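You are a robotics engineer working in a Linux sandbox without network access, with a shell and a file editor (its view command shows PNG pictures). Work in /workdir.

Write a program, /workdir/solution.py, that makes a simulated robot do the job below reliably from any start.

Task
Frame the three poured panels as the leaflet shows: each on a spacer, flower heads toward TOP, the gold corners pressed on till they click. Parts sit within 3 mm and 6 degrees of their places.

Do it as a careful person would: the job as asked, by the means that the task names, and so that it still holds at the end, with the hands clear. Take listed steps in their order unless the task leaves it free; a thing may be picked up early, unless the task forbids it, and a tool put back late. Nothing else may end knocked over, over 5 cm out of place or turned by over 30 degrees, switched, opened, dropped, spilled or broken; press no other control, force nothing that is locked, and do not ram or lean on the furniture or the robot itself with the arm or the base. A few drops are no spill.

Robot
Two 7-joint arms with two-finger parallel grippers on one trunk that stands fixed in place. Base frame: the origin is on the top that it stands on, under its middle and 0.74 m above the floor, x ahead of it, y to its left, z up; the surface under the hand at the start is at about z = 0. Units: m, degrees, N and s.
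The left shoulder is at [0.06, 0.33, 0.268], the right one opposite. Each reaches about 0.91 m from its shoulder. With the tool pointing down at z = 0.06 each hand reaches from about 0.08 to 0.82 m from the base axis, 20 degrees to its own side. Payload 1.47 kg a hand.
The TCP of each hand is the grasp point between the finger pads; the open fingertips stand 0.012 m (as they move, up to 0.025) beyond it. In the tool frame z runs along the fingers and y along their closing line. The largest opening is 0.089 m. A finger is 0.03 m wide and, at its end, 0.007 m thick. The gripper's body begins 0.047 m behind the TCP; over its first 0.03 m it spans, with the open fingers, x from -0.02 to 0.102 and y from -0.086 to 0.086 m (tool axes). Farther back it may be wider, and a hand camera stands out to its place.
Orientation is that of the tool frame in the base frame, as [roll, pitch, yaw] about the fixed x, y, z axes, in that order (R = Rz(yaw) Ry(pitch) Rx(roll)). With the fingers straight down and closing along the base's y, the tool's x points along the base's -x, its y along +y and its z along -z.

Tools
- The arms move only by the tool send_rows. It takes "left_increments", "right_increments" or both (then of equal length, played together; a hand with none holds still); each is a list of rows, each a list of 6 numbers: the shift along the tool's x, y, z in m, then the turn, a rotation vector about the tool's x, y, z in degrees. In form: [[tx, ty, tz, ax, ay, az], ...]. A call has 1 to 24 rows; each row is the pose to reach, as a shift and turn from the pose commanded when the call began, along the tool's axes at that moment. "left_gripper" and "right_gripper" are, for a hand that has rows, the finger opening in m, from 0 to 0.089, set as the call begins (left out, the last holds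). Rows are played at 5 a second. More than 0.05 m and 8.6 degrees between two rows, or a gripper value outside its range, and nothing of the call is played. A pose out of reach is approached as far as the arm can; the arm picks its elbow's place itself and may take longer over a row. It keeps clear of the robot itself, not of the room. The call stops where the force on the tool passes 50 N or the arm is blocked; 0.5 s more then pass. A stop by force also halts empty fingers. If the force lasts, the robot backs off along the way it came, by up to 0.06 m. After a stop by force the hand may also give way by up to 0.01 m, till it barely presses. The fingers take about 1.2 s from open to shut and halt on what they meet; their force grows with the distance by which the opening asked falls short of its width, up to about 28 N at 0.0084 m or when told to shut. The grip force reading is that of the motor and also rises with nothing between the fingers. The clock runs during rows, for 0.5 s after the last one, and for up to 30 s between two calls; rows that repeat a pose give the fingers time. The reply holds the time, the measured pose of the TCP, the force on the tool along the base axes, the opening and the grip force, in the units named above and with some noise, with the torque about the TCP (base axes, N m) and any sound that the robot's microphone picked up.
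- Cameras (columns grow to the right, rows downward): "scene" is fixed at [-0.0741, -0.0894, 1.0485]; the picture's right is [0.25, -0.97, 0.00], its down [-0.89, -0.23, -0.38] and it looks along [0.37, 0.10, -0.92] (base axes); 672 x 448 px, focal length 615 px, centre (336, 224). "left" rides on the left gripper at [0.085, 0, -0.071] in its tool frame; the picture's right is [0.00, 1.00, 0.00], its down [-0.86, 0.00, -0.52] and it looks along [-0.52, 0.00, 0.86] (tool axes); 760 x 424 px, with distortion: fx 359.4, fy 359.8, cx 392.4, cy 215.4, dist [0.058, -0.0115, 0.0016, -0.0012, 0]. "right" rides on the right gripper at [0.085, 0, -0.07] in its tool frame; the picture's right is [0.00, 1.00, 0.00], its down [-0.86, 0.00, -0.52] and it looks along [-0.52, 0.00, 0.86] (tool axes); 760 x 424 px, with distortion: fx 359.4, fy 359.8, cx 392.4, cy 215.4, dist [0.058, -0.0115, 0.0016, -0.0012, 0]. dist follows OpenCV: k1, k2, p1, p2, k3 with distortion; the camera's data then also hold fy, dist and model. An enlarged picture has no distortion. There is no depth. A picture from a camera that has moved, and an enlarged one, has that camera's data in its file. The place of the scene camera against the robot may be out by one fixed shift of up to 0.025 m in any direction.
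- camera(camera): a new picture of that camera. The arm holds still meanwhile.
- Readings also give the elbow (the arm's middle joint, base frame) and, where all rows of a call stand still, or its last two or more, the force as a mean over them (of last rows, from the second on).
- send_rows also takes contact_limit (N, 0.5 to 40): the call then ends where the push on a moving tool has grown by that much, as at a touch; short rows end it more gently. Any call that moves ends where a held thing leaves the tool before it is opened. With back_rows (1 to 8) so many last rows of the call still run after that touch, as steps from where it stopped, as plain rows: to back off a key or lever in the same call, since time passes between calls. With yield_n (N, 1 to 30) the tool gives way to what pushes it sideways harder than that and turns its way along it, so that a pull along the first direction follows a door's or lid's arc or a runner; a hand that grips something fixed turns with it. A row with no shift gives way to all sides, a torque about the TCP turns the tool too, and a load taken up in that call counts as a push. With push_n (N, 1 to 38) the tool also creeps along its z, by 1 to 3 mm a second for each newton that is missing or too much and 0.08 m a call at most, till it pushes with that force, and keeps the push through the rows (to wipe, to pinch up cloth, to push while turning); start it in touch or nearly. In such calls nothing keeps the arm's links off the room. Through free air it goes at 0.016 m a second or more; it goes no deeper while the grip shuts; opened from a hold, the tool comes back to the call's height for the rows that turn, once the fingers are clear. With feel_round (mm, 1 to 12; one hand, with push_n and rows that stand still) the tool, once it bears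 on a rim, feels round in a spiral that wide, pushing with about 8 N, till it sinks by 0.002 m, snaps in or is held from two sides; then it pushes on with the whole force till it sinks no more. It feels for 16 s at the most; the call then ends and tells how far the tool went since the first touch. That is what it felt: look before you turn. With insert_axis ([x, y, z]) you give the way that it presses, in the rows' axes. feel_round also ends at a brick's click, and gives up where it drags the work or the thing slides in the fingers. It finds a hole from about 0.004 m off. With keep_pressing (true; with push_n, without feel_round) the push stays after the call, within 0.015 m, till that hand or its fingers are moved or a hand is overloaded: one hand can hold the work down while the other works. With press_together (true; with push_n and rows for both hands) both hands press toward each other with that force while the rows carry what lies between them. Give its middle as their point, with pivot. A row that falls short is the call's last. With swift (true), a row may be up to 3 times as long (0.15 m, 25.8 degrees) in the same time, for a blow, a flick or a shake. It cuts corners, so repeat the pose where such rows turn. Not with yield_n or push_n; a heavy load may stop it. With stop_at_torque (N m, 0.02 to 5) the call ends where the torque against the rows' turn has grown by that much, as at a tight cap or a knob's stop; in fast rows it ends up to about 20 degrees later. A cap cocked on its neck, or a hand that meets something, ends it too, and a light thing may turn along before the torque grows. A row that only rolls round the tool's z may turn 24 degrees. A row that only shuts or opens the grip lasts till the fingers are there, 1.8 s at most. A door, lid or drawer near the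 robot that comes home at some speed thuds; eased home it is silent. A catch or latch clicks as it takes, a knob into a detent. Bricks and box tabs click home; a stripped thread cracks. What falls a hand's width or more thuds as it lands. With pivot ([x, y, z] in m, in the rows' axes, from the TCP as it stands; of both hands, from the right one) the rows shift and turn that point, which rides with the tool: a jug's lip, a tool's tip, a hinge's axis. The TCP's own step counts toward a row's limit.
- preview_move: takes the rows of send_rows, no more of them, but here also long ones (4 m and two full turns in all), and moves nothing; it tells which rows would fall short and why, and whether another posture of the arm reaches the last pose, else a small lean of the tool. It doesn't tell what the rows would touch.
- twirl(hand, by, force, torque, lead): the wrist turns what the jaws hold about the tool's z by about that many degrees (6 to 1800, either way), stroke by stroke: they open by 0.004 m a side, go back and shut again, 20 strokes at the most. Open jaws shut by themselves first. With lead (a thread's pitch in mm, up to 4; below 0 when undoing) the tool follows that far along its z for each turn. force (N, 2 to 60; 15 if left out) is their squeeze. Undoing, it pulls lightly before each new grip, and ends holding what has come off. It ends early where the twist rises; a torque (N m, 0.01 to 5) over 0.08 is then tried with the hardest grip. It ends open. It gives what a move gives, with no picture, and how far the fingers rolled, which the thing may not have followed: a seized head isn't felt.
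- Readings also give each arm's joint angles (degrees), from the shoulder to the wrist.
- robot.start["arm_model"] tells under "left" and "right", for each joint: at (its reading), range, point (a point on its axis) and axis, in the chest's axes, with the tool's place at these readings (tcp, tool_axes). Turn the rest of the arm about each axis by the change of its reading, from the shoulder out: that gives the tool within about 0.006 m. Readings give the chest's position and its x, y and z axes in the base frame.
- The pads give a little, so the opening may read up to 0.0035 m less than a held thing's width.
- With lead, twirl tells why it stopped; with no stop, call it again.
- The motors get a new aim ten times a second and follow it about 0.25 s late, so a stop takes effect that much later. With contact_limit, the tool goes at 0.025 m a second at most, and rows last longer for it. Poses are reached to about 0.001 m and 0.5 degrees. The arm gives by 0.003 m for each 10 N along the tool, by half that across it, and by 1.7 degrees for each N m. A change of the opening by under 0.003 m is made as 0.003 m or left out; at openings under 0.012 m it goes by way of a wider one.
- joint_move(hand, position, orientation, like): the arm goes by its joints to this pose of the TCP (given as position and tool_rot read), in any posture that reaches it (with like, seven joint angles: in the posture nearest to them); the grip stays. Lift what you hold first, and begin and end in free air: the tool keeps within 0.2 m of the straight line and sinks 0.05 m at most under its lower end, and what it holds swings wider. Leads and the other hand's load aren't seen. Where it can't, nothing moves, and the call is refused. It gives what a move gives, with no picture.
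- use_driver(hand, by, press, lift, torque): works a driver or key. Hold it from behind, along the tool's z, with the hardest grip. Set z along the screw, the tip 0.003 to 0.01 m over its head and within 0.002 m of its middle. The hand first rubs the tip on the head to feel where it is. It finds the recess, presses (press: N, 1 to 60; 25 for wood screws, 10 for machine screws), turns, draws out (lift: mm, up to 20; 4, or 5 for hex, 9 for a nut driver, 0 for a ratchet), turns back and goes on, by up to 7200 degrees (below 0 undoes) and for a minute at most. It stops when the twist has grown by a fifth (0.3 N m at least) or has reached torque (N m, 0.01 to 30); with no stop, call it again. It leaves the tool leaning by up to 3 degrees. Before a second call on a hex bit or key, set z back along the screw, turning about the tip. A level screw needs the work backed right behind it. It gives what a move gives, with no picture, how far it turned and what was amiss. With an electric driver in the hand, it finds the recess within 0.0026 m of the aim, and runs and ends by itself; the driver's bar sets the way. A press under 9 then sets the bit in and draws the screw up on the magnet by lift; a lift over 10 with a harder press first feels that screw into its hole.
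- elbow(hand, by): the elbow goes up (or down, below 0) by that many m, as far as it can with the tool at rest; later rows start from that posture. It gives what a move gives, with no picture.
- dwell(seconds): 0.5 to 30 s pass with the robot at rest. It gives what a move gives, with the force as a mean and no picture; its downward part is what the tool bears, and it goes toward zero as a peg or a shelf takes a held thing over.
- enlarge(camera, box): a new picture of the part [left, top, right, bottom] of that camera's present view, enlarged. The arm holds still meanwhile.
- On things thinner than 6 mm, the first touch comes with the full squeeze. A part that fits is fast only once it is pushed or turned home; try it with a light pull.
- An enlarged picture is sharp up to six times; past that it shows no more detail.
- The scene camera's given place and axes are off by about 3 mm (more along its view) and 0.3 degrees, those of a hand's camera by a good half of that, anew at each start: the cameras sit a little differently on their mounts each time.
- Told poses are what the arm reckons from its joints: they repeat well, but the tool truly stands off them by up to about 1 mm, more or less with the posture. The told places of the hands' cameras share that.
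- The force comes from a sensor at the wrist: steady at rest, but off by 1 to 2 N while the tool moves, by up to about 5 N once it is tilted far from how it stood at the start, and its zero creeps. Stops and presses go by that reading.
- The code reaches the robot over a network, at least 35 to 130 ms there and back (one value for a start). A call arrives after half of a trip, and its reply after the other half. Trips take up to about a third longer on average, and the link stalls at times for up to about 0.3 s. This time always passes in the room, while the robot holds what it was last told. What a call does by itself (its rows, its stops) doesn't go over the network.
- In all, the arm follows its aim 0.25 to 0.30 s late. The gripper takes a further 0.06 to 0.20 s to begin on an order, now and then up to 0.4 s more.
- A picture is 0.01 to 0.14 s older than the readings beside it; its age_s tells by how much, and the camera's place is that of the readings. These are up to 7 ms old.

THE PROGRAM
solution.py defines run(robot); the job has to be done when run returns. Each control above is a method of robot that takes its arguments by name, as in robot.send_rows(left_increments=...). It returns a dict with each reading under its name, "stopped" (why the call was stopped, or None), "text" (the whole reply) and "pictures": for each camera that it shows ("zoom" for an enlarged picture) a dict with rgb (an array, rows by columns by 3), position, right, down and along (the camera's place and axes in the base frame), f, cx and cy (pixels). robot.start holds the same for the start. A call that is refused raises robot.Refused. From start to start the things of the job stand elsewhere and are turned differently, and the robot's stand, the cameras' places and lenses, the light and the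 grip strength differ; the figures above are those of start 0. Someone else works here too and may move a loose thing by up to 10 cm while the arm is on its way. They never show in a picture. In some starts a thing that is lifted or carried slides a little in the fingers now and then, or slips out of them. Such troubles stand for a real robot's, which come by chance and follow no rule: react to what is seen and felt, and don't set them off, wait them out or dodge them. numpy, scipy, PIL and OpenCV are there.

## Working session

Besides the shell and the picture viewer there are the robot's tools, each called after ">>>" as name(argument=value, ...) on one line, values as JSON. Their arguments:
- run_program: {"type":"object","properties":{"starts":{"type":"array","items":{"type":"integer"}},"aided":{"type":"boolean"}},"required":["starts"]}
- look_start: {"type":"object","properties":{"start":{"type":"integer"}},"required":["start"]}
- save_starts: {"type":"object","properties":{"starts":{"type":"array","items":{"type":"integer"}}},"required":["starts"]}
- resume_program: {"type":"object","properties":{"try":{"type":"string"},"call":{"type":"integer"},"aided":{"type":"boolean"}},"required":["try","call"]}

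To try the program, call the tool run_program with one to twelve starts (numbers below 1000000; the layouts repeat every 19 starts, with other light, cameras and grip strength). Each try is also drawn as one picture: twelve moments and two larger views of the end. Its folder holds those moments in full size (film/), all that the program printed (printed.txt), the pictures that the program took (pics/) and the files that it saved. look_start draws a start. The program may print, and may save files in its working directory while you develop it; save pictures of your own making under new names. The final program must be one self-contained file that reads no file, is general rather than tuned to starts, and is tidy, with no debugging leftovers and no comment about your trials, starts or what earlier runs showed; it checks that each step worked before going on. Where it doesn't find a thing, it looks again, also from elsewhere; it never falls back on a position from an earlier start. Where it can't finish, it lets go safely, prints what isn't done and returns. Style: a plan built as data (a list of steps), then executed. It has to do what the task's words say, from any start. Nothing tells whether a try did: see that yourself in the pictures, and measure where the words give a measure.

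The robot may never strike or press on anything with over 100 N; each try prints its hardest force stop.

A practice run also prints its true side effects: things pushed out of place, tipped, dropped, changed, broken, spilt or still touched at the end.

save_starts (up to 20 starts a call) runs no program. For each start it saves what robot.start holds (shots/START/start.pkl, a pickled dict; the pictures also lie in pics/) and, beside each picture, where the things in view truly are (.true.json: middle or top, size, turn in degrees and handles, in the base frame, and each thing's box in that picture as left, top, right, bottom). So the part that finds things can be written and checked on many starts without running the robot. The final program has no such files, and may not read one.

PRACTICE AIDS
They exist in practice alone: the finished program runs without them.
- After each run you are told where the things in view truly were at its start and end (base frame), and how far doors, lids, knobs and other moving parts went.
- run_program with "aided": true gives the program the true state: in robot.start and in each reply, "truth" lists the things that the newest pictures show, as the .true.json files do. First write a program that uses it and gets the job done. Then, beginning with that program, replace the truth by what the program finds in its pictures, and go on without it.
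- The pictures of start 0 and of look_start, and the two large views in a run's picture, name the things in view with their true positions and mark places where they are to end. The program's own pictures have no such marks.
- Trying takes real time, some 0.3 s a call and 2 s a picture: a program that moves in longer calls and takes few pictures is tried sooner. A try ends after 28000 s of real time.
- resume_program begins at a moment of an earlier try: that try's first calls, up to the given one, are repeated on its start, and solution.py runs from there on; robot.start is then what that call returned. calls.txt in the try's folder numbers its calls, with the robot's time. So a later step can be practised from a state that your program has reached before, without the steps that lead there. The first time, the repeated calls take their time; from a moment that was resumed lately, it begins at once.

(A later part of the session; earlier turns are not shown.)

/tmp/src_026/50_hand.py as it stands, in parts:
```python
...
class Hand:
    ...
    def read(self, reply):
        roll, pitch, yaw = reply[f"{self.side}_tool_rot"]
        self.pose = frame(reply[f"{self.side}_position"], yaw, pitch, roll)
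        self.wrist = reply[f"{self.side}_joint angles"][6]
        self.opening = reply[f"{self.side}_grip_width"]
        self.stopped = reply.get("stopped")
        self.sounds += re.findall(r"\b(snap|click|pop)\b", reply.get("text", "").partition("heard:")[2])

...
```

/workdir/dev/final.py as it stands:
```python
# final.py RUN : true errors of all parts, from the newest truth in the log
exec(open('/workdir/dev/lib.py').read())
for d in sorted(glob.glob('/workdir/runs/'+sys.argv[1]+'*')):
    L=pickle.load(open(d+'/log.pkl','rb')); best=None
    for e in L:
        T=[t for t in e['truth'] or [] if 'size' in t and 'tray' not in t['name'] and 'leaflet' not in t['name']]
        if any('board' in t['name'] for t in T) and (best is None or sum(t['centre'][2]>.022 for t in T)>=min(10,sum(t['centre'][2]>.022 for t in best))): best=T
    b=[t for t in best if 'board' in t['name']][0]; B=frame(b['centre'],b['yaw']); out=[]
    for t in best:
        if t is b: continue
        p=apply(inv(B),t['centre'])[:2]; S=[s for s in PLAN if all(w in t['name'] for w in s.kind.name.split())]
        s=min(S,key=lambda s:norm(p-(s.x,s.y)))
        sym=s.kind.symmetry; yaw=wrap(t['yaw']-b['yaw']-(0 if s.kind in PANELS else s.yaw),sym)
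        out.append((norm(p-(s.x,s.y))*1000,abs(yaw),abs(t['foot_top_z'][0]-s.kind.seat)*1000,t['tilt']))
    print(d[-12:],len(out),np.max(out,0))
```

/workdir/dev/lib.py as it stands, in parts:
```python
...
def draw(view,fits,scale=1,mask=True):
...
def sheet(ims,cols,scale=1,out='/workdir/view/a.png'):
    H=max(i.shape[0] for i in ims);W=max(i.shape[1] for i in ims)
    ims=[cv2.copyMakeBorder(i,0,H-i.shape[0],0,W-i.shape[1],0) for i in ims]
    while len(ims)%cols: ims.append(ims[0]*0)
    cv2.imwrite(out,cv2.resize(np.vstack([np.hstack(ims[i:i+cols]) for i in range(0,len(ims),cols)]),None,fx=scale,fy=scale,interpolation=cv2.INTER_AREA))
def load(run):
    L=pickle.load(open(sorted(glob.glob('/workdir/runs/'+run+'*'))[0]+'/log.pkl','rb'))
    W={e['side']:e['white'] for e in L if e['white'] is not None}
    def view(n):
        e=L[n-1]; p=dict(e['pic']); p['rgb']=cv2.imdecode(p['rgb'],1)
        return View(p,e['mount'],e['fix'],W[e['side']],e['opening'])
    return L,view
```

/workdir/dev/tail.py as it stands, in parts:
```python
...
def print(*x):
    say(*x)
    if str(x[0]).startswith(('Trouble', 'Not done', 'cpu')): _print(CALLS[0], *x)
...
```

```bash
cd /workdir; sed -i 's/0 if s.kind in PANELS else/0 if s.kind in (SPACER,*PANELS) else/' dev/final.py; python3 dev/final.py 028; grep -m1 -B22 -A5 Trouble runs/028_start75/log.txt | cut -c1-200; cat > dev/calls.py <<'E'
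import pickle,sys,numpy as np
R,S=pickle.load(open('/workdir/runs/%s/calls.pkl'%sys.argv[1],'rb')); a,b=map(int,sys.argv[2:4])
for c,n,k,r,p in R:
    if a<=c<=b:
        side='left' if 'left' in str(k)[:30] else 'right'
        f=lambda v:np.round(v,3).tolist() if v is not None else ''
        print(c,n,side[0],{x:(f(y) if 'incr' not in x else len(y)) for x,y in k.items() if x not in('hand','camera')},'->',f(r.get(side+'_position')),r.get(side+'_tool_rot',''),r.get(side+'_joint angles',''),r.get(side+'_ft_force',''),r.get('stopped') or '', r['text'][:330] if n=='preview_move' else '')
E
python3 dev/calls.py 028_start75 640 659
```

```text
/028_start57 14 [1.86 1.   0.   0.  ]
/028_start60 14 [1.44 1.   0.   0.  ]
/028_start61 14 [2.21 0.   0.   0.  ]
/028_start64 14 [1.63 1.   0.   0.  ]
/028_start66 14 [1.56 1.   0.   0.  ]
/028_start67 14 [1.6 1.  0.  0. ]
/028_start69 14 [1.41 1.   0.   0.  ]
/028_start70 14 [1.41 0.   0.   0.  ]
/028_start71 12 [1.56 1.   0.   0.  ]
/028_start72 14 [1.66 1.   0.   0.  ]
/028_start74 14 [1.43 1.   0.   0.  ]
/028_start75 14 [255.36  78.    60.     0.  ]
    preview left_ left hand would fall short: row 1 (row 1: the arm would meet the other arm; short by 0.103 m and 1.0 degrees; no clear posture reaches the last pose f
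    preview left_ left hand would fall short: row 1 (row 1: the arm would meet the other arm; short by 0.114 m and 1.0 degrees; no clear posture reaches the last pose f
    preview left_ left hand would fall short: row 1 (row 1: the arm would meet the other arm; short by 0.047 m and 9.0 degrees; no clear posture reaches the last pose f
    preview left_ left hand would fall short: row 1 (row 1: the arm would meet the other arm; short by 0.056 m and 1.0 degrees; no clear posture reaches the last pose f
    preview left_ left hand would fall short: row 1 (row 1: the arm would meet the other arm; short by 0.059 m and 12.0 degrees; no clear posture reaches the last pose 
    preview left_ left hand would fall short: row 1 (row 1: the arm would meet the other arm; short by 0.081 m and 15.0 degrees; no clear posture reaches the last pose 
    preview left_ left hand would fall short: row 1 (row 1: the arm would meet the other arm; short by 0.125 m and 1.0 degrees; no clear posture reaches the last pose f
615/60 L way    short moulding 180 180 0.045 -15 5.4
622/61   holes  0.01
622/61 L sight  short moulding [323.  27.   4.] 1.00 err [0.8 0.1] yaw -0 tilt 0 z [0.004, 0.028]
623/61 L way    short moulding 180 180 0.045 -15 5.4
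637/62 L hover  short  [-0.3 -0.2  0.2 -0.  -0. ] 68 1.00 err [-0.8  0.1] yaw 0 tilt 0
637/62   board  [ 0.1 -1.1 -0. ] 70 0.46
639/62 L enter  [-2.5 14.6 55.4  0.2  1.9  0. ] F [ 0.  1. -1.] 
641/62 L enter  [-2.1 13.  54.3  0.2  1.9  0. ] F [ 0.  1. -1.] 
643/62 L enter  [-2.2 13.  54.3  0.2  1.9  0. ] F [-0.  1. -1.] 
644/62 L enter  [ 0.1  0.5 27.  -0.1  0.6  0.2] F [0. 5. 0.] 
645/62 L enter  [-0.  -0.1 24.8 -0.3  0.2  0.2] F [-0.  4.  1.] 
646/62 L down   [0.  0.  8.1] lean -15 F [-0.  2. -0.] 
647/62 L circle [-0.1 -0.8  2.1] lean -15 F [-1.  6.  1.] 
    preview left_ left hand would fall short: row 1 (row 1: the arm would meet the other arm; short by 0.072 m and 179.0 degrees; no clear posture reaches the last pose
    preview left_ left hand would fall short: row 1 (row 1: the arm would meet the other arm; short by 0.106 m and 95.0 degrees; no clear posture reaches the last pose 
Trouble: the left arm can't get out of the way.
Trouble: the left arm can't get out of the way.
Trouble: the left arm can't get out of the way.
Trouble: the left arm can't get out of the way.
Trouble: the left arm can't get out of the way.
Trouble: the left arm can't get out of the way.
640 send_rows l {'left_increments': 8, 'contact_limit': 8} -> [0.181, -0.228, 0.106] [179.8, 13.0, 99.1] [102.7, 22.3, -26.1, 116.0, 18.6, 31.9, 163.9] [0.2, 1.0, -0.9]  
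641 send_rows l {'left_increments': 7, 'contact_limit': 8} -> [0.181, -0.228, 0.106] [179.8, 13.0, 99.2] [102.7, 22.3, -26.1, 116.0, 18.6, 31.9, 163.9] [0.2, 1.0, -0.9]  
642 send_rows l {'left_increments': 13, 'contact_limit': 8} -> [0.181, -0.228, 0.106] [179.8, 13.0, 99.2] [102.7, 22.3, -26.1, 116.0, 18.6, 31.9, 163.9] [0.2, 1.1, -0.8]  
643 send_rows l {'left_increments': 13, 'contact_limit': 8} -> [0.181, -0.228, 0.106] [179.8, 13.0, 99.2] [102.7, 22.3, -26.1, 116.0, 18.6, 31.9, 163.9] [-0.2, 1.1, -0.8]  
644 send_rows l {'left_increments': 17, 'contact_limit': 8} -> [0.169, -0.231, 0.077] [-179.9, 14.3, 99.4] [102.1, 25.2, -23.4, 117.6, 21.8, 26.2, 162.8] [0.3, 4.8, 0.2]  
645 send_rows l {'left_increments': 3, 'contact_limit': 8} -> [0.168, -0.231, 0.075] [-179.7, 14.7, 99.5] [101.7, 25.3, -22.8, 118.0, 22.6, 25.3, 162.2] [-0.4, 4.5, 0.7]  
646 send_rows l {'left_increments': 16, 'contact_limit': 5} -> [0.168, -0.231, 0.058] [-179.9, 14.9, 99.3] [100.6, 27.3, -21.2, 118.2, 24.2, 22.9, 160.7] [-0.3, 2.3, -0.5] stopped in row 11 (left hand): the force on the tool changed by as much as was asked; the commanded pose now lies on the row's line, as far along as the tool got 
647 send_rows l {'left_increments': 15, 'push_n': 5} -> [0.168, -0.232, 0.052] [179.9, 14.6, 99.1] [100.4, 28.3, -21.0, 117.8, 24.3, 22.6, 160.7] [-1.2, 5.6, 1.3]  
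648 send_rows l {'left_increments': 1, 'left_gripper': 0.023} -> [0.168, -0.232, 0.052] [179.9, 14.5, 99.1] [100.4, 28.3, -21.0, 117.7, 24.3, 22.7, 160.7] [0.1, 1.3, -0.5]  
649 send_rows l {'left_increments': 3} -> [0.169, -0.233, 0.081] [-179.9, 14.9, 99.0] [101.9, 24.8, -23.2, 117.7, 21.9, 25.8, 162.3] [0.0, 1.0, -0.7]  
650 send_rows l {'left_increments': 2} -> [0.169, -0.233, 0.08] [-179.9, 14.9, 99.0] [101.9, 24.8, -23.2, 117.7, 21.9, 25.8, 162.3] [-0.1, 1.3, -0.6]  
651 preview_move l {'left_increments': 1} ->      left hand would fall short: row 1 (row 1: the arm would meet the other arm; short by 0.072 m and 179.0 degrees; no clear posture reaches the last pose from here; it does with the tool turned by [-24.0, 16.0, -7.0] degrees about the base axes)
652 preview_move l {'left_increments': 1} ->      left hand would fall short: row 1 (row 1: the arm would meet the other arm; short by 0.106 m and 95.0 degrees; no clear posture reaches the last pose from here; it does with the tool turned by [-12.0, 9.0, 4.0] degrees about the base axes)
653 send_rows l {'left_increments': 2} -> [0.169, -0.233, 0.081] [-179.9, 14.9, 99.0] [101.9, 24.8, -23.2, 117.7, 21.9, 25.8, 162.3] [0.0, 1.3, -0.8]  
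654 send_rows l {'left_increments': 2} -> [0.169, -0.233, 0.081] [-179.9, 14.9, 99.0] [101.9, 24.8, -23.2, 117.7, 21.9, 25.8, 162.3] [0.1, 1.4, -0.8]  
655 send_rows r {'right_increments': 2} -> [0.26, -0.62, 0.219] [179.9, -0.1, 89.9] [-44.4, -22.7, -10.2, 140.3, -4.3, 62.1, -141.7] [0.1, 0.2, -0.9]  
656 send_rows l {'left_increments': 2} -> [0.169, -0.233, 0.081] [-179.9, 14.9, 99.0] [101.9, 24.8, -23.2, 117.7, 21.9, 25.8, 162.3] [-0.4, 1.4, -0.6]  
657 send_rows l {'left_increments': 2} -> [0.169, -0.233, 0.081] [-179.9, 14.9, 99.0] [101.9, 24.8, -23.2, 117.7, 21.9, 25.8, 162.3] [-0.1, 1.3, -0.6]  
658 send_rows l {'left_increments': 2} -> [0.169, -0.233, 0.081] [-179.9, 14.9, 99.0] [101.9, 24.8, -23.2, 117.7, 21.9, 25.8, 162.3] [-0.1, 1.3, -0.6]  
659 send_rows l {'left_increments': 2} -> [0.169, -0.233, 0.081] [-179.9, 14.9, 99.0] [101.9, 24.8, -23.2, 117.7, 21.9, 25.8, 162.3] [-0.1, 1.4, -0.5]  
```

```bash
cd /workdir; grep -m1 -B9 -A12 Trouble runs/028_start66/log.txt | cut -c1-220; python3 dev/calls.py 028_start66 82 91; grep -B16 -A12 "doesn't sit" runs/028_start70/log.txt | cut -c1-200
```

```text
 67/13 L survey [0.31 0.07] -88 spa(232,-243,0) lon(312,476,0) spa(232,-327,0) lon(312,428,0) blu(386,-327,0) pur(386,-243,0) spa(232,-157,0) sho(312,380,0) corL(424,290,89) corL(464,314,89) sho(312,332,0) tea(384,-157,0
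---- call 67 step 0 spacer
 72/13 L way    spacer 180 180 0 0 0.7
    REFUSED 78 joint_move left [ 0.18 -0.16  0.13] [180. -20.  -0.] it found no way there; nothing moved
    preview left_ left hand would fall short: row 2 (row 2: the arm would meet the other arm; short by 0.013 m and 2.0 degrees; no clear posture reaches the last pose f
 79/13 L visit  get above the spacer [  0.18  -0.16   0.13 180.    20.     0.  ]
 83/14 L sight  spacer [ 232. -159.    4.] 1.00 err [0.1 0.8] yaw -0 tilt 0 z [0.004, 0.018]
 83/14 L way    spacer 180 180 0 0 0.7
 89/14 L bump   [-0.  -1.3  8.6] stopped in row 3 (left hand): the force 
Trouble: the fingers can't get round the spacer.
131/22   whole  ([-1.8, -0.1, 0.2], 245, 1.0) ([-1.8, -0.1, 0.2], 245, 1.0)
131/22   board  [ 0.  -0.1 -0. ] 341 0.97
131/22 L survey [0.31 0.07] -88 spa(230,-245,0) spa(230,-329,0) lon(310,476,0) sho(310,332,0) pur(386,-245,0) blu(386,-331,0) corL(424,288,89) spa(236,-189,0) corL(466,312,89) corL(200,312,12) lon(310,426,0) tea(386,-159
---- call 131 step 0 spacer
131/22 L way    spacer 180 180 0 0 0.8
    REFUSED 135 joint_move left [ 0.18 -0.19  0.13] [180. -20.   0.] it found no way there; nothing moved
    preview left_ left hand would fall short: row 2 (row 2: the arm would meet the other arm; short by 0.04 m and 7.0 degrees; no clear posture reaches the last pose fr
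136/22 L visit  get above the spacer [  0.18  -0.19   0.13 180.    20.     0.  ]
140/23 L sight  spacer [ 237. -189.    4.] 0.91 err [0.5 1.2] yaw -0 tilt 0 z [0.004, 0.018]
140/23 L way    spacer 180 180 0 0 0.8
153/24 L hover  spacer [ 0.9  0.5 -0.1 -0.2  0.2] 117 0.97 err [ 0.  -0.7] yaw 0 tilt 0
153/24   board  [ 0.8  0.1 -0. ] 220 0.87
82 joint_move l {'position': [0.287, -0.158, 0.128], 'orientation': [180.0, -20.0, 180.0], 'like': [65.054, 18.829, 0.0, 108.668, 0.0, 52.504, -114.946]} -> [0.287, -0.158, 0.128] [-179.9, -19.8, 179.8] [51.8, 26.7, 7.9, 98.0, 14.6, 66.5, -128.1] [0.0, 0.1, 0.4]  
83 camera l {} ->      
84 send_rows l {'left_increments': 1, 'left_gripper': 0.048} -> [0.287, -0.158, 0.128] [179.8, -20.1, 179.9] [51.7, 27.1, 7.9, 97.5, 14.6, 67.0, -128.0] [0.4, -0.2, 0.1]  
85 joint_move l {'position': [0.3, -0.158, 0.128], 'orientation': [180.0, 0.0, 180.0], 'like': [63.812, 19.862, 0.0, 107.398, 0.0, 52.74, -116.188]} -> [0.3, -0.158, 0.128] [179.9, -0.2, -179.9] [62.3, 20.3, 1.6, 107.7, -0.6, 52.2, -115.8] [0.7, -0.1, 0.3]  
86 joint_move l {'position': [0.3, -0.159, 0.11], 'orientation': [180.0, 0.0, -0.074], 'like': [63.868, 20.061, 0.0, 107.154, 0.0, 52.785, 63.793]} -> [0.3, -0.159, 0.11] [-179.9, 0.1, 0.0] [64.5, 22.0, -0.7, 108.5, 0.4, 49.7, 63.6] [0.7, 0.1, 0.3]  
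87 joint_move l {'position': [0.232, -0.159, 0.11], 'orientation': [180.0, 0.0, -0.074], 'like': [70.639, 15.202, 0.0, 113.123, 0.0, 51.675, 70.564]} -> [0.232, -0.159, 0.11] [-179.9, 0.0, -0.1] [69.2, 17.5, 1.6, 115.1, -0.7, 47.5, 71.0] [0.2, 0.3, 0.4]  
88 send_rows l {'left_increments': 2} -> [0.232, -0.159, 0.077] [-179.9, 0.1, -0.1] [71.4, 20.9, -0.9, 116.4, 0.5, 42.9, 70.1] [0.4, 0.0, 0.1]  
89 send_rows l {'left_increments': 3, 'contact_limit': 6} -> [0.232, -0.16, 0.041] [179.6, 0.0, -0.2] [71.1, 25.1, -0.5, 117.3, 0.6, 37.2, 70.0] [0.3, 1.0, 1.6] stopped in row 3 (left hand): the force on the tool changed by as much as was asked; the commanded pose now lies on the row's line, as far along as the tool got 
90 send_rows r {'right_increments': 2} -> [0.26, -0.62, 0.22] [180.0, 0.0, 90.0] [-44.7, -22.6, -9.7, 140.2, -4.2, 62.1, -141.7] [-0.1, -0.5, -0.3]  
91 send_rows l {'left_increments': 3} -> [0.232, -0.161, 0.109] [179.6, 0.0, -0.2] [70.9, 17.6, -0.2, 115.3, 0.2, 46.8, 70.3] [0.5, -0.2, 0.1]  
---- call 733 step 13 short moulding
733/76 L way    short moulding 180 0 0 0 0.2
740/77   holes  0.04
740/77 L sight  short moulding [312. 328.   4.] 0.96 err [1.  0.2] yaw 0 tilt 0 z [0.004, 0.028]
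740/77 L way    short moulding 180 0 0 0 0.2
752/78 L hover  short  [-0.4 -0.6 -0.6  0.2  0.2] 81 0.95 err [-0.2  1. ] yaw -0 tilt 0
752/78   board  [-0.1 -0.4  0.1] 49 0.78
753/78 L enter  [-2.9 -0.5 50.6  0.   4.2  0.1] F [-1.  0. -1.] 
754/78 L enter  [-3.  -0.3 33.1  0.   4.1  0. ] F [-1.  0. -1.] 
755/78 L enter  [-0.6  0.7 33.   0.1  4.3  0. ] F [ 1.  0. -1.] 
756/78 L enter  [ 0.6 -0.2 27.9  0.   0.4  0.1] F [ 4.  1. -0.] 
757/78 L enter  [ 0.6  0.2 24.8  0.2 -0.2  0. ] F [ 1.  1. -1.] 
758/78 L down   [-0.4  0.8  9.3] lean 0 F [-0.  1. -1.] 
759/78 L circle [-0.4  0.6 -0.4] lean 0 F [-2.  7.  6.] 
764/79   board  [0. 0. 0.] 0 0.00
764/79   check  short  [-3.2  0.7 -0.1] 130 0.81
Trouble: the short moulding doesn't sit in its place.
808/87   whole  ([-28.6, -7.0, -89.9], 130, 0.11) ([-0.2, 1.2, 0.0], 526, 0.45)
808/87   board  NONE
808/87 L survey [0.26 0.01] 90 sho(262,130,0)
---- call 808 step 13 short moulding
813/87 L way    short moulding 180 0 0 0 4.5
818/88   holes  0.06
818/88 L sight  short moulding [266. 129.  11.] 0.79 err [3.5 0.6] yaw -0 tilt 0 z [0.012, 0.036]
818/88 L way    short moulding 180 0 0 0 2.8
826/89 L hover  short  [ 4.3 -0.7  0.9  0.8 -0. ] 89 1.00 err [-0.8  0.4] yaw -0 tilt 1
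826/89   board  [ 0.2 -0.1  0.1] 52 0.79
827/89 L enter  [-2.3  0.4 49.6 -0.   3.9  0. ] F [-1.  0. -1.] 
828/89 L enter  [-3.9  0.4 33.2  0.2  4.5  0. ] F [-1.  0. -1.] 
```

```bash
cd /workdir; grep -n "STOP " runs/028_*/log.txt | cut -c1-250; grep " way .*short" runs/020_start56/log.txt; grep -H " whole .*) (" runs/02[078]_*/log.txt | grep -v start48 | sed 's#runs/##; s#/log.txt##' | cut -c1-120 | awk '!/020_start45/ || c++<2'; python3 - <<'E'
import re,glob,collections,numpy as np
D=collections.defaultdict(list)
for f in glob.glob('/workdir/runs/02[08]_*/log.txt'):
    L=open(f).read().split('\n')
    for a,l in zip(L,L[1:]):
        m=re.search(r'check +(\w+).*?\[(.*?)\] (\d+) (\S+)',l)
        if m and ' board ' in a and 'whole' not in a and not re.search(r'check',a): D[m.group(1)].append([*map(float,m.group(2).split()),float(m.group(4))])
for k,v in D.items(): v=np.array(v); print(k,len(v),np.abs(v[:,:3]).max(0),np.sort(v[:,3])[:5])
E
```

```text
runs/028_start60/log.txt:152:    STOP 536 send_rows stopped in row 3 (left hand): the held thing left the tool; the commanded pose is now the measured one
runs/028_start64/log.txt:31:    STOP 163 joint_move stopped (right hand): the held thing left the tool; the commanded pose is now the measured one
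runs/028_start66/log.txt:238:    STOP 844 send_rows stopped in row 13 (right hand): the force on the tool passed its limit at 52 N (the readings are from after the stop); the commanded pose is now the measured one
runs/028_start70/log.txt:72:    STOP 297 send_rows stopped in row 2 (left hand): the held thing left the tool; the commanded pose is now the measured one
runs/028_start70/log.txt:138:    STOP 553 send_rows stopped in row 3 (left hand): the held thing left the tool; the commanded pose is now the measured one
runs/028_start72/log.txt:10:    STOP 86 send_rows stopped in row 2 (right hand): the held thing left the tool; the commanded pose is now the measured one
runs/028_start72/log.txt:35:    STOP 189 send_rows stopped in row 6 (left hand): the held thing left the tool; the commanded pose is now the measured one
runs/028_start72/log.txt:41:    STOP 194 send_rows stopped in row 3 (left hand): the held thing left the tool; the commanded pose is now the measured one
runs/028_start74/log.txt:38:    STOP 172 joint_move stopped (right hand): the held thing left the tool; the commanded pose is now the measured one
650/67 L way    short moulding 180 180 0.045 -15 5.1
657/68 L way    short moulding 180 180 0.045 -15 5.1
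731/70 R way    short moulding 0 180 0 0 0.5
737/71 R way    short moulding 0 180 0 0 0.5
020_start39:259/34   whole  ([-0.8, -0.8, -0.1], 482, 0.86) ([-0.8, -0.8, -0.1], 482, 0.86)
020_start39:345/46   whole  ([-0.7, -1.0, -0.1], 469, 0.79) ([-0.7, -1.0, -0.1], 469, 0.79)
020_start40:154/25   whole  ([-0.3, 0.2, 0.2], 334, 0.97) ([-0.3, 0.2, 0.2], 334, 0.97)
020_start40:561/62   whole  ([-0.9, 0.1, -0.0], 512, 0.75) ([-0.9, 0.1, -0.0], 511, 0.75)
020_start40:782/83   whole  ([-0.6, -1.5, -0.0], 551, 0.74) ([-0.6, -1.5, -0.0], 551, 0.74)
020_start43:395/46   whole  ([-1.4, 0.1, 0.3], 507, 0.8) ([-1.4, 0.1, 0.3], 507, 0.8)
020_start44:213/29   whole  ([-0.6, 0.0, -0.0], 367, 0.87) ([-0.6, 0.0, -0.0], 367, 0.87)
020_start45:763/72   whole  ([0.3, 46.6, 0.0], 188, 0.17) ([0.2, 0.2, 0.0], 523, 0.51)
020_start45:813/81   whole  ([0.6, 48.0, 0.2], 183, 0.17) ([0.6, 0.6, 0.1], 525, 0.51)
020_start46:117/22   whole  ([-1.2, 0.1, -0.2], 248, 1.0) ([-1.2, 0.1, -0.2], 248, 1.0)
020_start46:553/61   whole  ([-1.9, 0.3, -0.2], 521, 0.76) ([-1.9, 0.3, -0.2], 521, 0.76)
020_start54:561/58   whole  ([-0.5, 0.4, 0.1], 423, 0.57) ([-0.5, 0.4, 0.1], 424, 0.57)
020_start56:608/64   whole  ([0.0, 0.3, 0.1], 575, 0.66) ([0.0, 0.3, 0.1], 575, 0.66)
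027_start45: 38/8   whole  ([0.6, 46.6, 0.1], 180, 0.16) ([0.6, 1.0, 0.1], 527, 0.52)
028_start60:582/61   whole  ([2.1, 0.6, 0.1], 497, 0.56) ([2.1, 0.6, 0.1], 499, 0.56)
028_start61:493/52   whole  ([1.0, 1.8, -0.1], 514, 0.71) ([1.0, 1.8, -0.1], 517, 0.71)
028_start64:203/28   whole  ([0.1, 0.2, 0.1], 412, 0.97) ([0.1, 0.2, 0.1], 412, 0.97)
028_start64:265/38   whole  ([-0.1, 0.0, 0.2], 418, 0.98) ([-0.1, 0.0, 0.2], 418, 0.98)
028_start66:131/22   whole  ([-1.8, -0.1, 0.2], 245, 1.0) ([-1.8, -0.1, 0.2], 245, 1.0)
028_start70:340/41   whole  ([-0.0, -0.4, -0.0], 473, 0.75) ([-0.0, -0.4, -0.0], 473, 0.75)
028_start70:595/65   whole  ([-0.5, 0.7, -0.1], 510, 0.7) ([-0.5, 0.7, -0.1], 510, 0.7)
028_start70:808/87   whole  ([-28.6, -7.0, -89.9], 130, 0.11) ([-0.2, 1.2, 0.0], 526, 0.45)
028_start72:136/23   whole  ([0.5, 0.6, 0.0], 232, 0.94) ([0.5, 0.6, 0.0], 232, 0.94)
028_start72:242/36   whole  ([1.6, 0.9, -0.2], 292, 0.87) ([1.6, 0.9, -0.2], 292, 0.87)
028_start74:214/31   whole  ([0.6, 0.2, -0.2], 449, 0.87) ([0.6, 0.2, -0.2], 449, 0.87)
spacer 72 [0.7 0.6 0.5] [0.92 0.96 0.98 0.99 0.99]
blue 45 [1.5 1.5 0.6] [0.52 0.62 0.62 0.63 0.66]
teal 23 [1.3 1.  0.5] [0.56 0.57 0.59 0.6  0.6 ]
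purple 24 [1.5 1.2 0.7] [0.62 0.65 0.65 0.67 0.69]
corner 135 [2.8 2.4 1.2] [0.52 0.53 0.58 0.6  0.61]
long 46 [0.  0.9 0.4] [0.46 0.53 0.57 0.58 0.6 ]
short 44 [3.2 1.4 0.4] [0.59 0.66 0.68 0.71 0.74]
```

```bash
cd /workdir; sed -n 226,246p runs/028_start66/log.txt | cut -c1-150; python3 dev/calls.py 028_start66 838 846; sed -n 26,46p runs/028_start72/log.txt | cut -c1-170;  python3 dev/calls.py 028_start72 187 196
```

```text
823/77   check  purple [ 0.3  0.6 -0.1] 102 0.81
823/77   check  corner [0. 0. 0.] 0 0.00
823/77   check  corner [ 0.3  0.5 -0.5] 24 0.53
823/77   check  corner [-0.  0.  0.] 0 0.00
823/77   check  corner [ 0.9 -0.   0.4] 22 0.49
823/77   check  long m [-0.  -0.4 -0.1] 101 0.60
823/77   check  long m [-0.   0.2  0.4] 115 0.90
823/77   check  short  [ 0.   0.3 -0.2] 84 0.89
823/77   check  short  [-0.  -0.5 -0.1] 82 0.89
836/78   board  [0. 0. 0.] 0 0.00
836/78   check  corner [1.4 1.8 0. ] 34 0.68
841/78 R press  [ 0.4 -0.5 -0.6] lean 0 F [-0. -1.  1.] 
    STOP 844 send_rows stopped in row 13 (right hand): the force on the tool passed its limit at 52 N (the readings are from after the stop); the comm
844/78 R press  [ 0.7  1.1 -0.7] lean 0 F [-0. -1.  0.] 
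857/79   board  [ 0.3 -0.  -0.1] 59 1.00
857/79   check  corner [-0.4 -0.1 -0.3] 46 0.90
870/79 R press  [ 0.6  0.1 -0.2] lean 0 F [-0. -1.  0.] 
872/79 R press  [ 0.4  0.2 -0.4] lean 0 F [-1. -1.  1.] 
cpu 28 calls 878 pics 79
838 joint_move r {'position': [0.209, 0.191, 0.11], 'orientation': [180.0, 0.0, 91.858], 'like': [74.005, 19.499, 0.0, 107.844, 0.0, 52.657, -17.853]} -> [0.209, 0.191, 0.11] [-179.8, -0.1, 91.9] [72.3, 21.4, 1.8, 109.4, -0.5, 49.2, -17.6] [-0.3, -0.6, -0.5]  
839 send_rows r {'right_increments': 2} -> [0.209, 0.191, 0.091] [179.8, 0.0, 92.0] [72.5, 23.2, 1.8, 110.2, -1.1, 46.5, -17.1] [-0.6, -0.5, -0.6]  
840 send_rows r {'right_increments': 2, 'contact_limit': 5} -> [0.21, 0.191, 0.074] [179.8, 0.1, 92.0] [72.4, 24.9, 1.8, 110.9, -1.4, 44.3, -17.0] [-0.1, -0.2, -0.6]  
841 send_rows r {'right_increments': 21, 'contact_limit': 18} -> [0.21, 0.19, 0.07] [-179.8, 0.0, 91.8] [71.9, 25.4, 2.2, 110.8, -1.0, 43.9, -17.3] [-0.1, -1.2, 0.8] stopped in row 14 (right hand): the force on the tool changed by as much as was asked; the commanded pose now lies on the row's line, as far along as the tool got 
842 send_rows r {'right_increments': 2, 'contact_limit': 5} -> [0.209, 0.191, 0.074] [-179.8, 0.0, 91.9] [71.9, 25.0, 2.2, 110.6, -1.0, 44.4, -17.2] [-0.2, -0.3, -0.4]  
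843 send_rows r {'right_increments': 21, 'contact_limit': 32} -> [0.209, 0.192, 0.07] [179.8, 0.1, 91.8] [72.1, 25.6, 2.1, 110.6, -1.7, 43.9, -16.6] [-3.6, -13.9, 27.4]  
844 send_rows r {'right_increments': 17, 'contact_limit': 32} -> [0.21, 0.192, 0.07] [179.9, 0.1, 91.8] [71.7, 25.6, 2.5, 110.5, -1.8, 44.0, -16.6] [-0.1, -1.0, 0.2] stopped in row 13 (right hand): the force on the tool passed its limit at 52 N (the readings are from after the stop); the commanded pose is now the measured one 
845 send_rows r {'right_increments': 3} -> [0.21, 0.192, 0.11] [179.9, 0.0, 91.8] [71.3, 21.6, 3.1, 109.0, -1.6, 49.3, -16.7] [-0.4, -0.4, -0.4]  
846 joint_move r {'position': [0.3, 0.192, 0.11], 'orientation': [180.0, 0.0, 91.8], 'like': [65.317, 26.217, 0.0, 98.038, 0.0, 56.02, -26.483]} -> [0.299, 0.192, 0.11] [179.8, -0.1, 91.8] [64.0, 26.9, 1.6, 100.9, -1.1, 52.1, -25.7] [-0.2, -0.4, -0.5]  
154/26   board  [ 0.6  0.1 -0.1] 316 0.86
154/26   check  spacer [ 0.4 -0.1  0. ] 131 1.00
159/26 R press  [-0.   0.5  0.4] lean 0 F [ 0. -1.  1.] 
---- call 160 step 1 spacer
166/26 L way    spacer 0 0 0 0 1.7
173/27 L sight  spacer [ 232. -297.    4.] 1.00 err [-0.6  0.8] yaw 1 tilt 0 z [0.004, 0.018]
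174/27 L way    spacer 0 0 0 0 1.7
187/28 L hover  spacer [-1.3  1.  -3.3  0.1  0.1] 117 0.97 err [-1.2  1. ] yaw 1 tilt 0
187/28   board  [-1.7 -0.4  0.2] 328 0.98
    STOP 189 send_rows stopped in row 6 (left hand): the held thing left the tool; the commanded pose is now the measured one
189/28 L down   [-0.1 -0.8  5.8] lean 0 F [-0. -0.  1.] 
190/28 L circle [ 0.2 -0.6  5.6] lean 0 F [-0. -0.  4.] 
191/28 L circle [ 1.5 -0.2  5.7] lean 0 F [ 1. -1.  4.] 
192/28 L circle [1.3 0.3 5.7] lean 0 F [1. 1. 6.] 
Trouble: the spacer slipped out of the fingers.
    STOP 194 send_rows stopped in row 3 (left hand): the held thing left the tool; the commanded pose is now the measured one
242/36   whole  ([1.6, 0.9, -0.2], 292, 0.87) ([1.6, 0.9, -0.2], 292, 0.87)
242/36   board  [-0.3 -0.  -0. ] 304 0.90
242/36 L survey [ 0.32 -0.02] -1 lon(312,378,0) lon(312,426,0) spa(230,-381,176) blu(386,-389,177) corL(304,222,51) pur(388,-303,177) corL(426,304,89) sho(312,330,0) corL
---- call 242 step 1 spacer
242/36 R way    spacer 180 180 0 0 0.4
187 camera l {} ->      
188 send_rows l {'left_increments': 3, 'contact_limit': 6} -> [0.323, -0.024, 0.06] [-180.0, 0.1, -90.8] [50.1, 11.0, 3.3, 134.5, -1.2, 34.6, -36.5] [0.0, -0.5, -0.2]  
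189 send_rows l {'left_increments': 11, 'contact_limit': 5} -> [0.323, -0.025, 0.05] [-180.0, 0.1, -90.8] [50.1, 12.6, 3.3, 134.5, -1.4, 33.0, -36.4] [-0.4, -0.5, 1.1] stopped in row 6 (left hand): the held thing left the tool; the commanded pose is now the measured one 
190 send_rows l {'left_increments': 15, 'push_n': 5} -> [0.323, -0.025, 0.05] [-179.9, 0.0, -90.8] [50.0, 12.6, 3.3, 134.7, -1.5, 32.7, -36.3] [-0.3, -0.2, 4.4]  
191 send_rows l {'left_increments': 15, 'push_n': 5} -> [0.325, -0.024, 0.05] [-179.8, -0.1, -90.8] [49.8, 12.6, 3.4, 134.7, -1.6, 32.6, -36.2] [1.1, -0.7, 3.6]  
192 send_rows l {'left_increments': 15, 'push_n': 5} -> [0.324, -0.024, 0.05] [180.0, 0.1, -90.7] [49.6, 12.6, 3.6, 134.6, -1.6, 32.9, -36.2] [1.1, 0.8, 5.7]  
193 send_rows r {'right_increments': 2} -> [0.26, -0.62, 0.22] [-179.8, 0.2, 90.0] [-44.4, -22.7, -9.9, 140.3, -4.6, 62.2, -141.4] [0.1, 0.3, 0.3]  
194 send_rows l {'left_increments': 3} -> [0.322, -0.023, 0.106] [179.8, 0.2, -90.7] [49.0, 5.0, 4.5, 132.9, -0.5, 42.3, -36.9] [-0.2, -0.1, 0.4] stopped in row 3 (left hand): the held thing left the tool; the commanded pose is now the measured one 
195 joint_move l {'position': [0.322, -0.023, 0.11], 'orientation': [180.0, 0.0, -90.7], 'like': [53.425, 0.679, 0.0, 130.966, 0.0, 48.355, -37.275]} -> [0.323, -0.024, 0.11] [179.8, 0.2, -90.8] [48.9, 4.6, 4.5, 132.6, -0.5, 43.1, -37.0] [-0.1, 0.2, 0.2]  
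196 joint_move l {'position': [0.315, 0.191, 0.147], 'orientation': [-180.0, 0.0, -90.467], 'like': [28.58, -28.777, 0.0, 160.666, 0.0, 48.111, -61.887]} -> [0.315, 0.191, 0.146] [180.0, -0.3, -90.4] [30.5, -30.1, -2.2, 159.0, -1.1, 51.0, -61.0] [-0.3, -0.3, 0.3]  
```

```bash
cd /workdir; sed -n 44,62p runs/028_start72/log.txt | cut -c1-420; python3 - <<'E'
import pickle
R,S=pickle.load(open('/workdir/runs/028_start72/calls.pkl','rb'))
for c,n,k,r,p in R:
    if 175<=c<=196 and 'left_grip_width' in r: print(c,n,r['left_position'],r['left_grip_width'],r['left_grasp_force'],r['text'].partition('heard:')[2][:40])
E
grep -c "HEARD.*snap" runs/028_*/log.txt | tr '\n' ' ' | sed 's#runs/028_##g; s#/log.txt##g'; rm -f view/a.png; python3 - <<'E'
exec(open('/workdir/dev/lib.py').read())
L,view=load('028_start72')
sheet([draw(view(n),[],mask=False) for n in (28,36)],2)
for n in (28,36): print([(t['centre'],t['yaw'],t['tilt'],t['foot_top_z']) for t in L[n-1]['truth'] if 'spacer' in t['name']])
E
```

```text
242/36 L survey [ 0.32 -0.02] -1 lon(312,378,0) lon(312,426,0) spa(230,-381,176) blu(386,-389,177) corL(304,222,51) pur(388,-303,177) corL(426,304,89) sho(312,330,0) corL(352,214,147) corL(484,312,38) sho(312,282,0) spa(326,-23,88) tea(392,-219,177)
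---- call 242 step 1 spacer
242/36 R way    spacer 180 180 0 0 0.4
244/37 R sight  spacer [324. -25.  11.] 1.00 err [1.2 0.6] yaw 0 tilt 0 z [0.012, 0.026]
244/37 R way    spacer 180 180 0 0 0.4
253/38 R hover  spacer [ 0.7  0.4  0.7  0.3 -0. ] 112 0.95 err [1.4 0.5] yaw 0 tilt 1
253/38   board  [ 0.  -0.4 -0. ] 321 0.99
255/38 R down   [ 0.4 -0.1  7.6] lean 0 F [0. 0. 0.] 
256/38 R circle [-0.4 -0.   0. ] lean 0 F [-2. -3.  4.] 
261/39   board  [ 0.2 -0.1  0. ] 289 0.89
261/39   check  spacer [ 0.3  0.5 -0.1] 131 1.00
266/39 R press  [0.2 0.3 0.7] lean 0 F [0. 0. 1.] 
---- call 267 step 2 spacer
267/39 R way    spacer 0 0 0.045 0 2.0
272/40 R sight  spacer [ 230. -383.    4.] 1.00 err [-0.9  0.4] yaw 0 tilt 0 z [0.004, 0.018]
272/40 R way    spacer 0 0 0.045 0 2.0
286/41 R hover  spacer [ 1.   0.4 -0.4 -0.  -0.1] 48 0.98 err [-1.5 -0. ] yaw -0 tilt 0
286/41   board  [-0.3  0.6  0.1] 275 0.83
288/41 R down   [-0.1  0.1  7.8] lean 0 F [ 0. -0.  1.] 
175 send_rows [0.2361, -0.2423, 0.1283] 0.0479 0.1 
176 joint_move [0.2998, -0.2423, 0.128] 0.0479 0.1 
177 joint_move [0.3005, -0.2978, 0.1096] 0.0479 0.2 
178 joint_move [0.2327, -0.2975, 0.1101] 0.0479 0.1 
179 send_rows [0.232, -0.2974, 0.0773] 0.0479 0.1 
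180 send_rows [0.2326, -0.2972, 0.0327] 0.0479 0.0 
181 send_rows [0.2325, -0.2972, 0.0329] 0.034 22.2 
182 send_rows [0.2328, -0.2973, 0.1107] 0.034 21.6 
183 joint_move [0.2997, -0.2975, 0.1102] 0.034 22.0 
184 joint_move [0.3116, -0.1615, 0.1104] 0.034 22.1 
185 joint_move [0.3235, -0.0245, 0.1105] 0.034 21.7 
186 send_rows [0.3239, -0.0248, 0.1008] 0.034 21.9 
188 send_rows [0.3227, -0.024, 0.0602] 0.034 22.1 
189 send_rows [0.3231, -0.0248, 0.05] 0.0 7.0 
190 send_rows [0.3234, -0.0246, 0.0498] 0.0 15.7 
191 send_rows [0.3247, -0.0242, 0.0499] 0.0 16.2 
192 send_rows [0.3245, -0.0237, 0.0499] 0.0 16.7 
193 send_rows [0.3245, -0.0238, 0.0499] 0.0 16.0 
194 send_rows [0.322, -0.0231, 0.1056] 0.0 18.3 
195 joint_move [0.3226, -0.0235, 0.1102] 0.0 18.3 
196 joint_move [0.3149, 0.1913, 0.1464] 0.0 18.6 
start57:4 start60:4 start61:4 start64:4 start66:4 start67:4 start69:4 start70:4 start71:4 start72:4 start74:4 start75:4 [([0.252, -0.024, 0.019], -1.0, 0, [0.012, 0.026]), ([0.324, -0.026, 0.076], 179.0, 0, [0.068, 0.083]), ([0.229, -0.383, 0.011], -93.0, 0, [0.004, 0.018])]
[([0.252, -0.025, 0.019], -1.0, 0, [0.012, 0.026]), ([0.323, -0.026, 0.019], 179.0, 0, [0.012, 0.026]), ([0.229, -0.383, 0.011], -93.0, 0, [0.004, 0.018])]
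```

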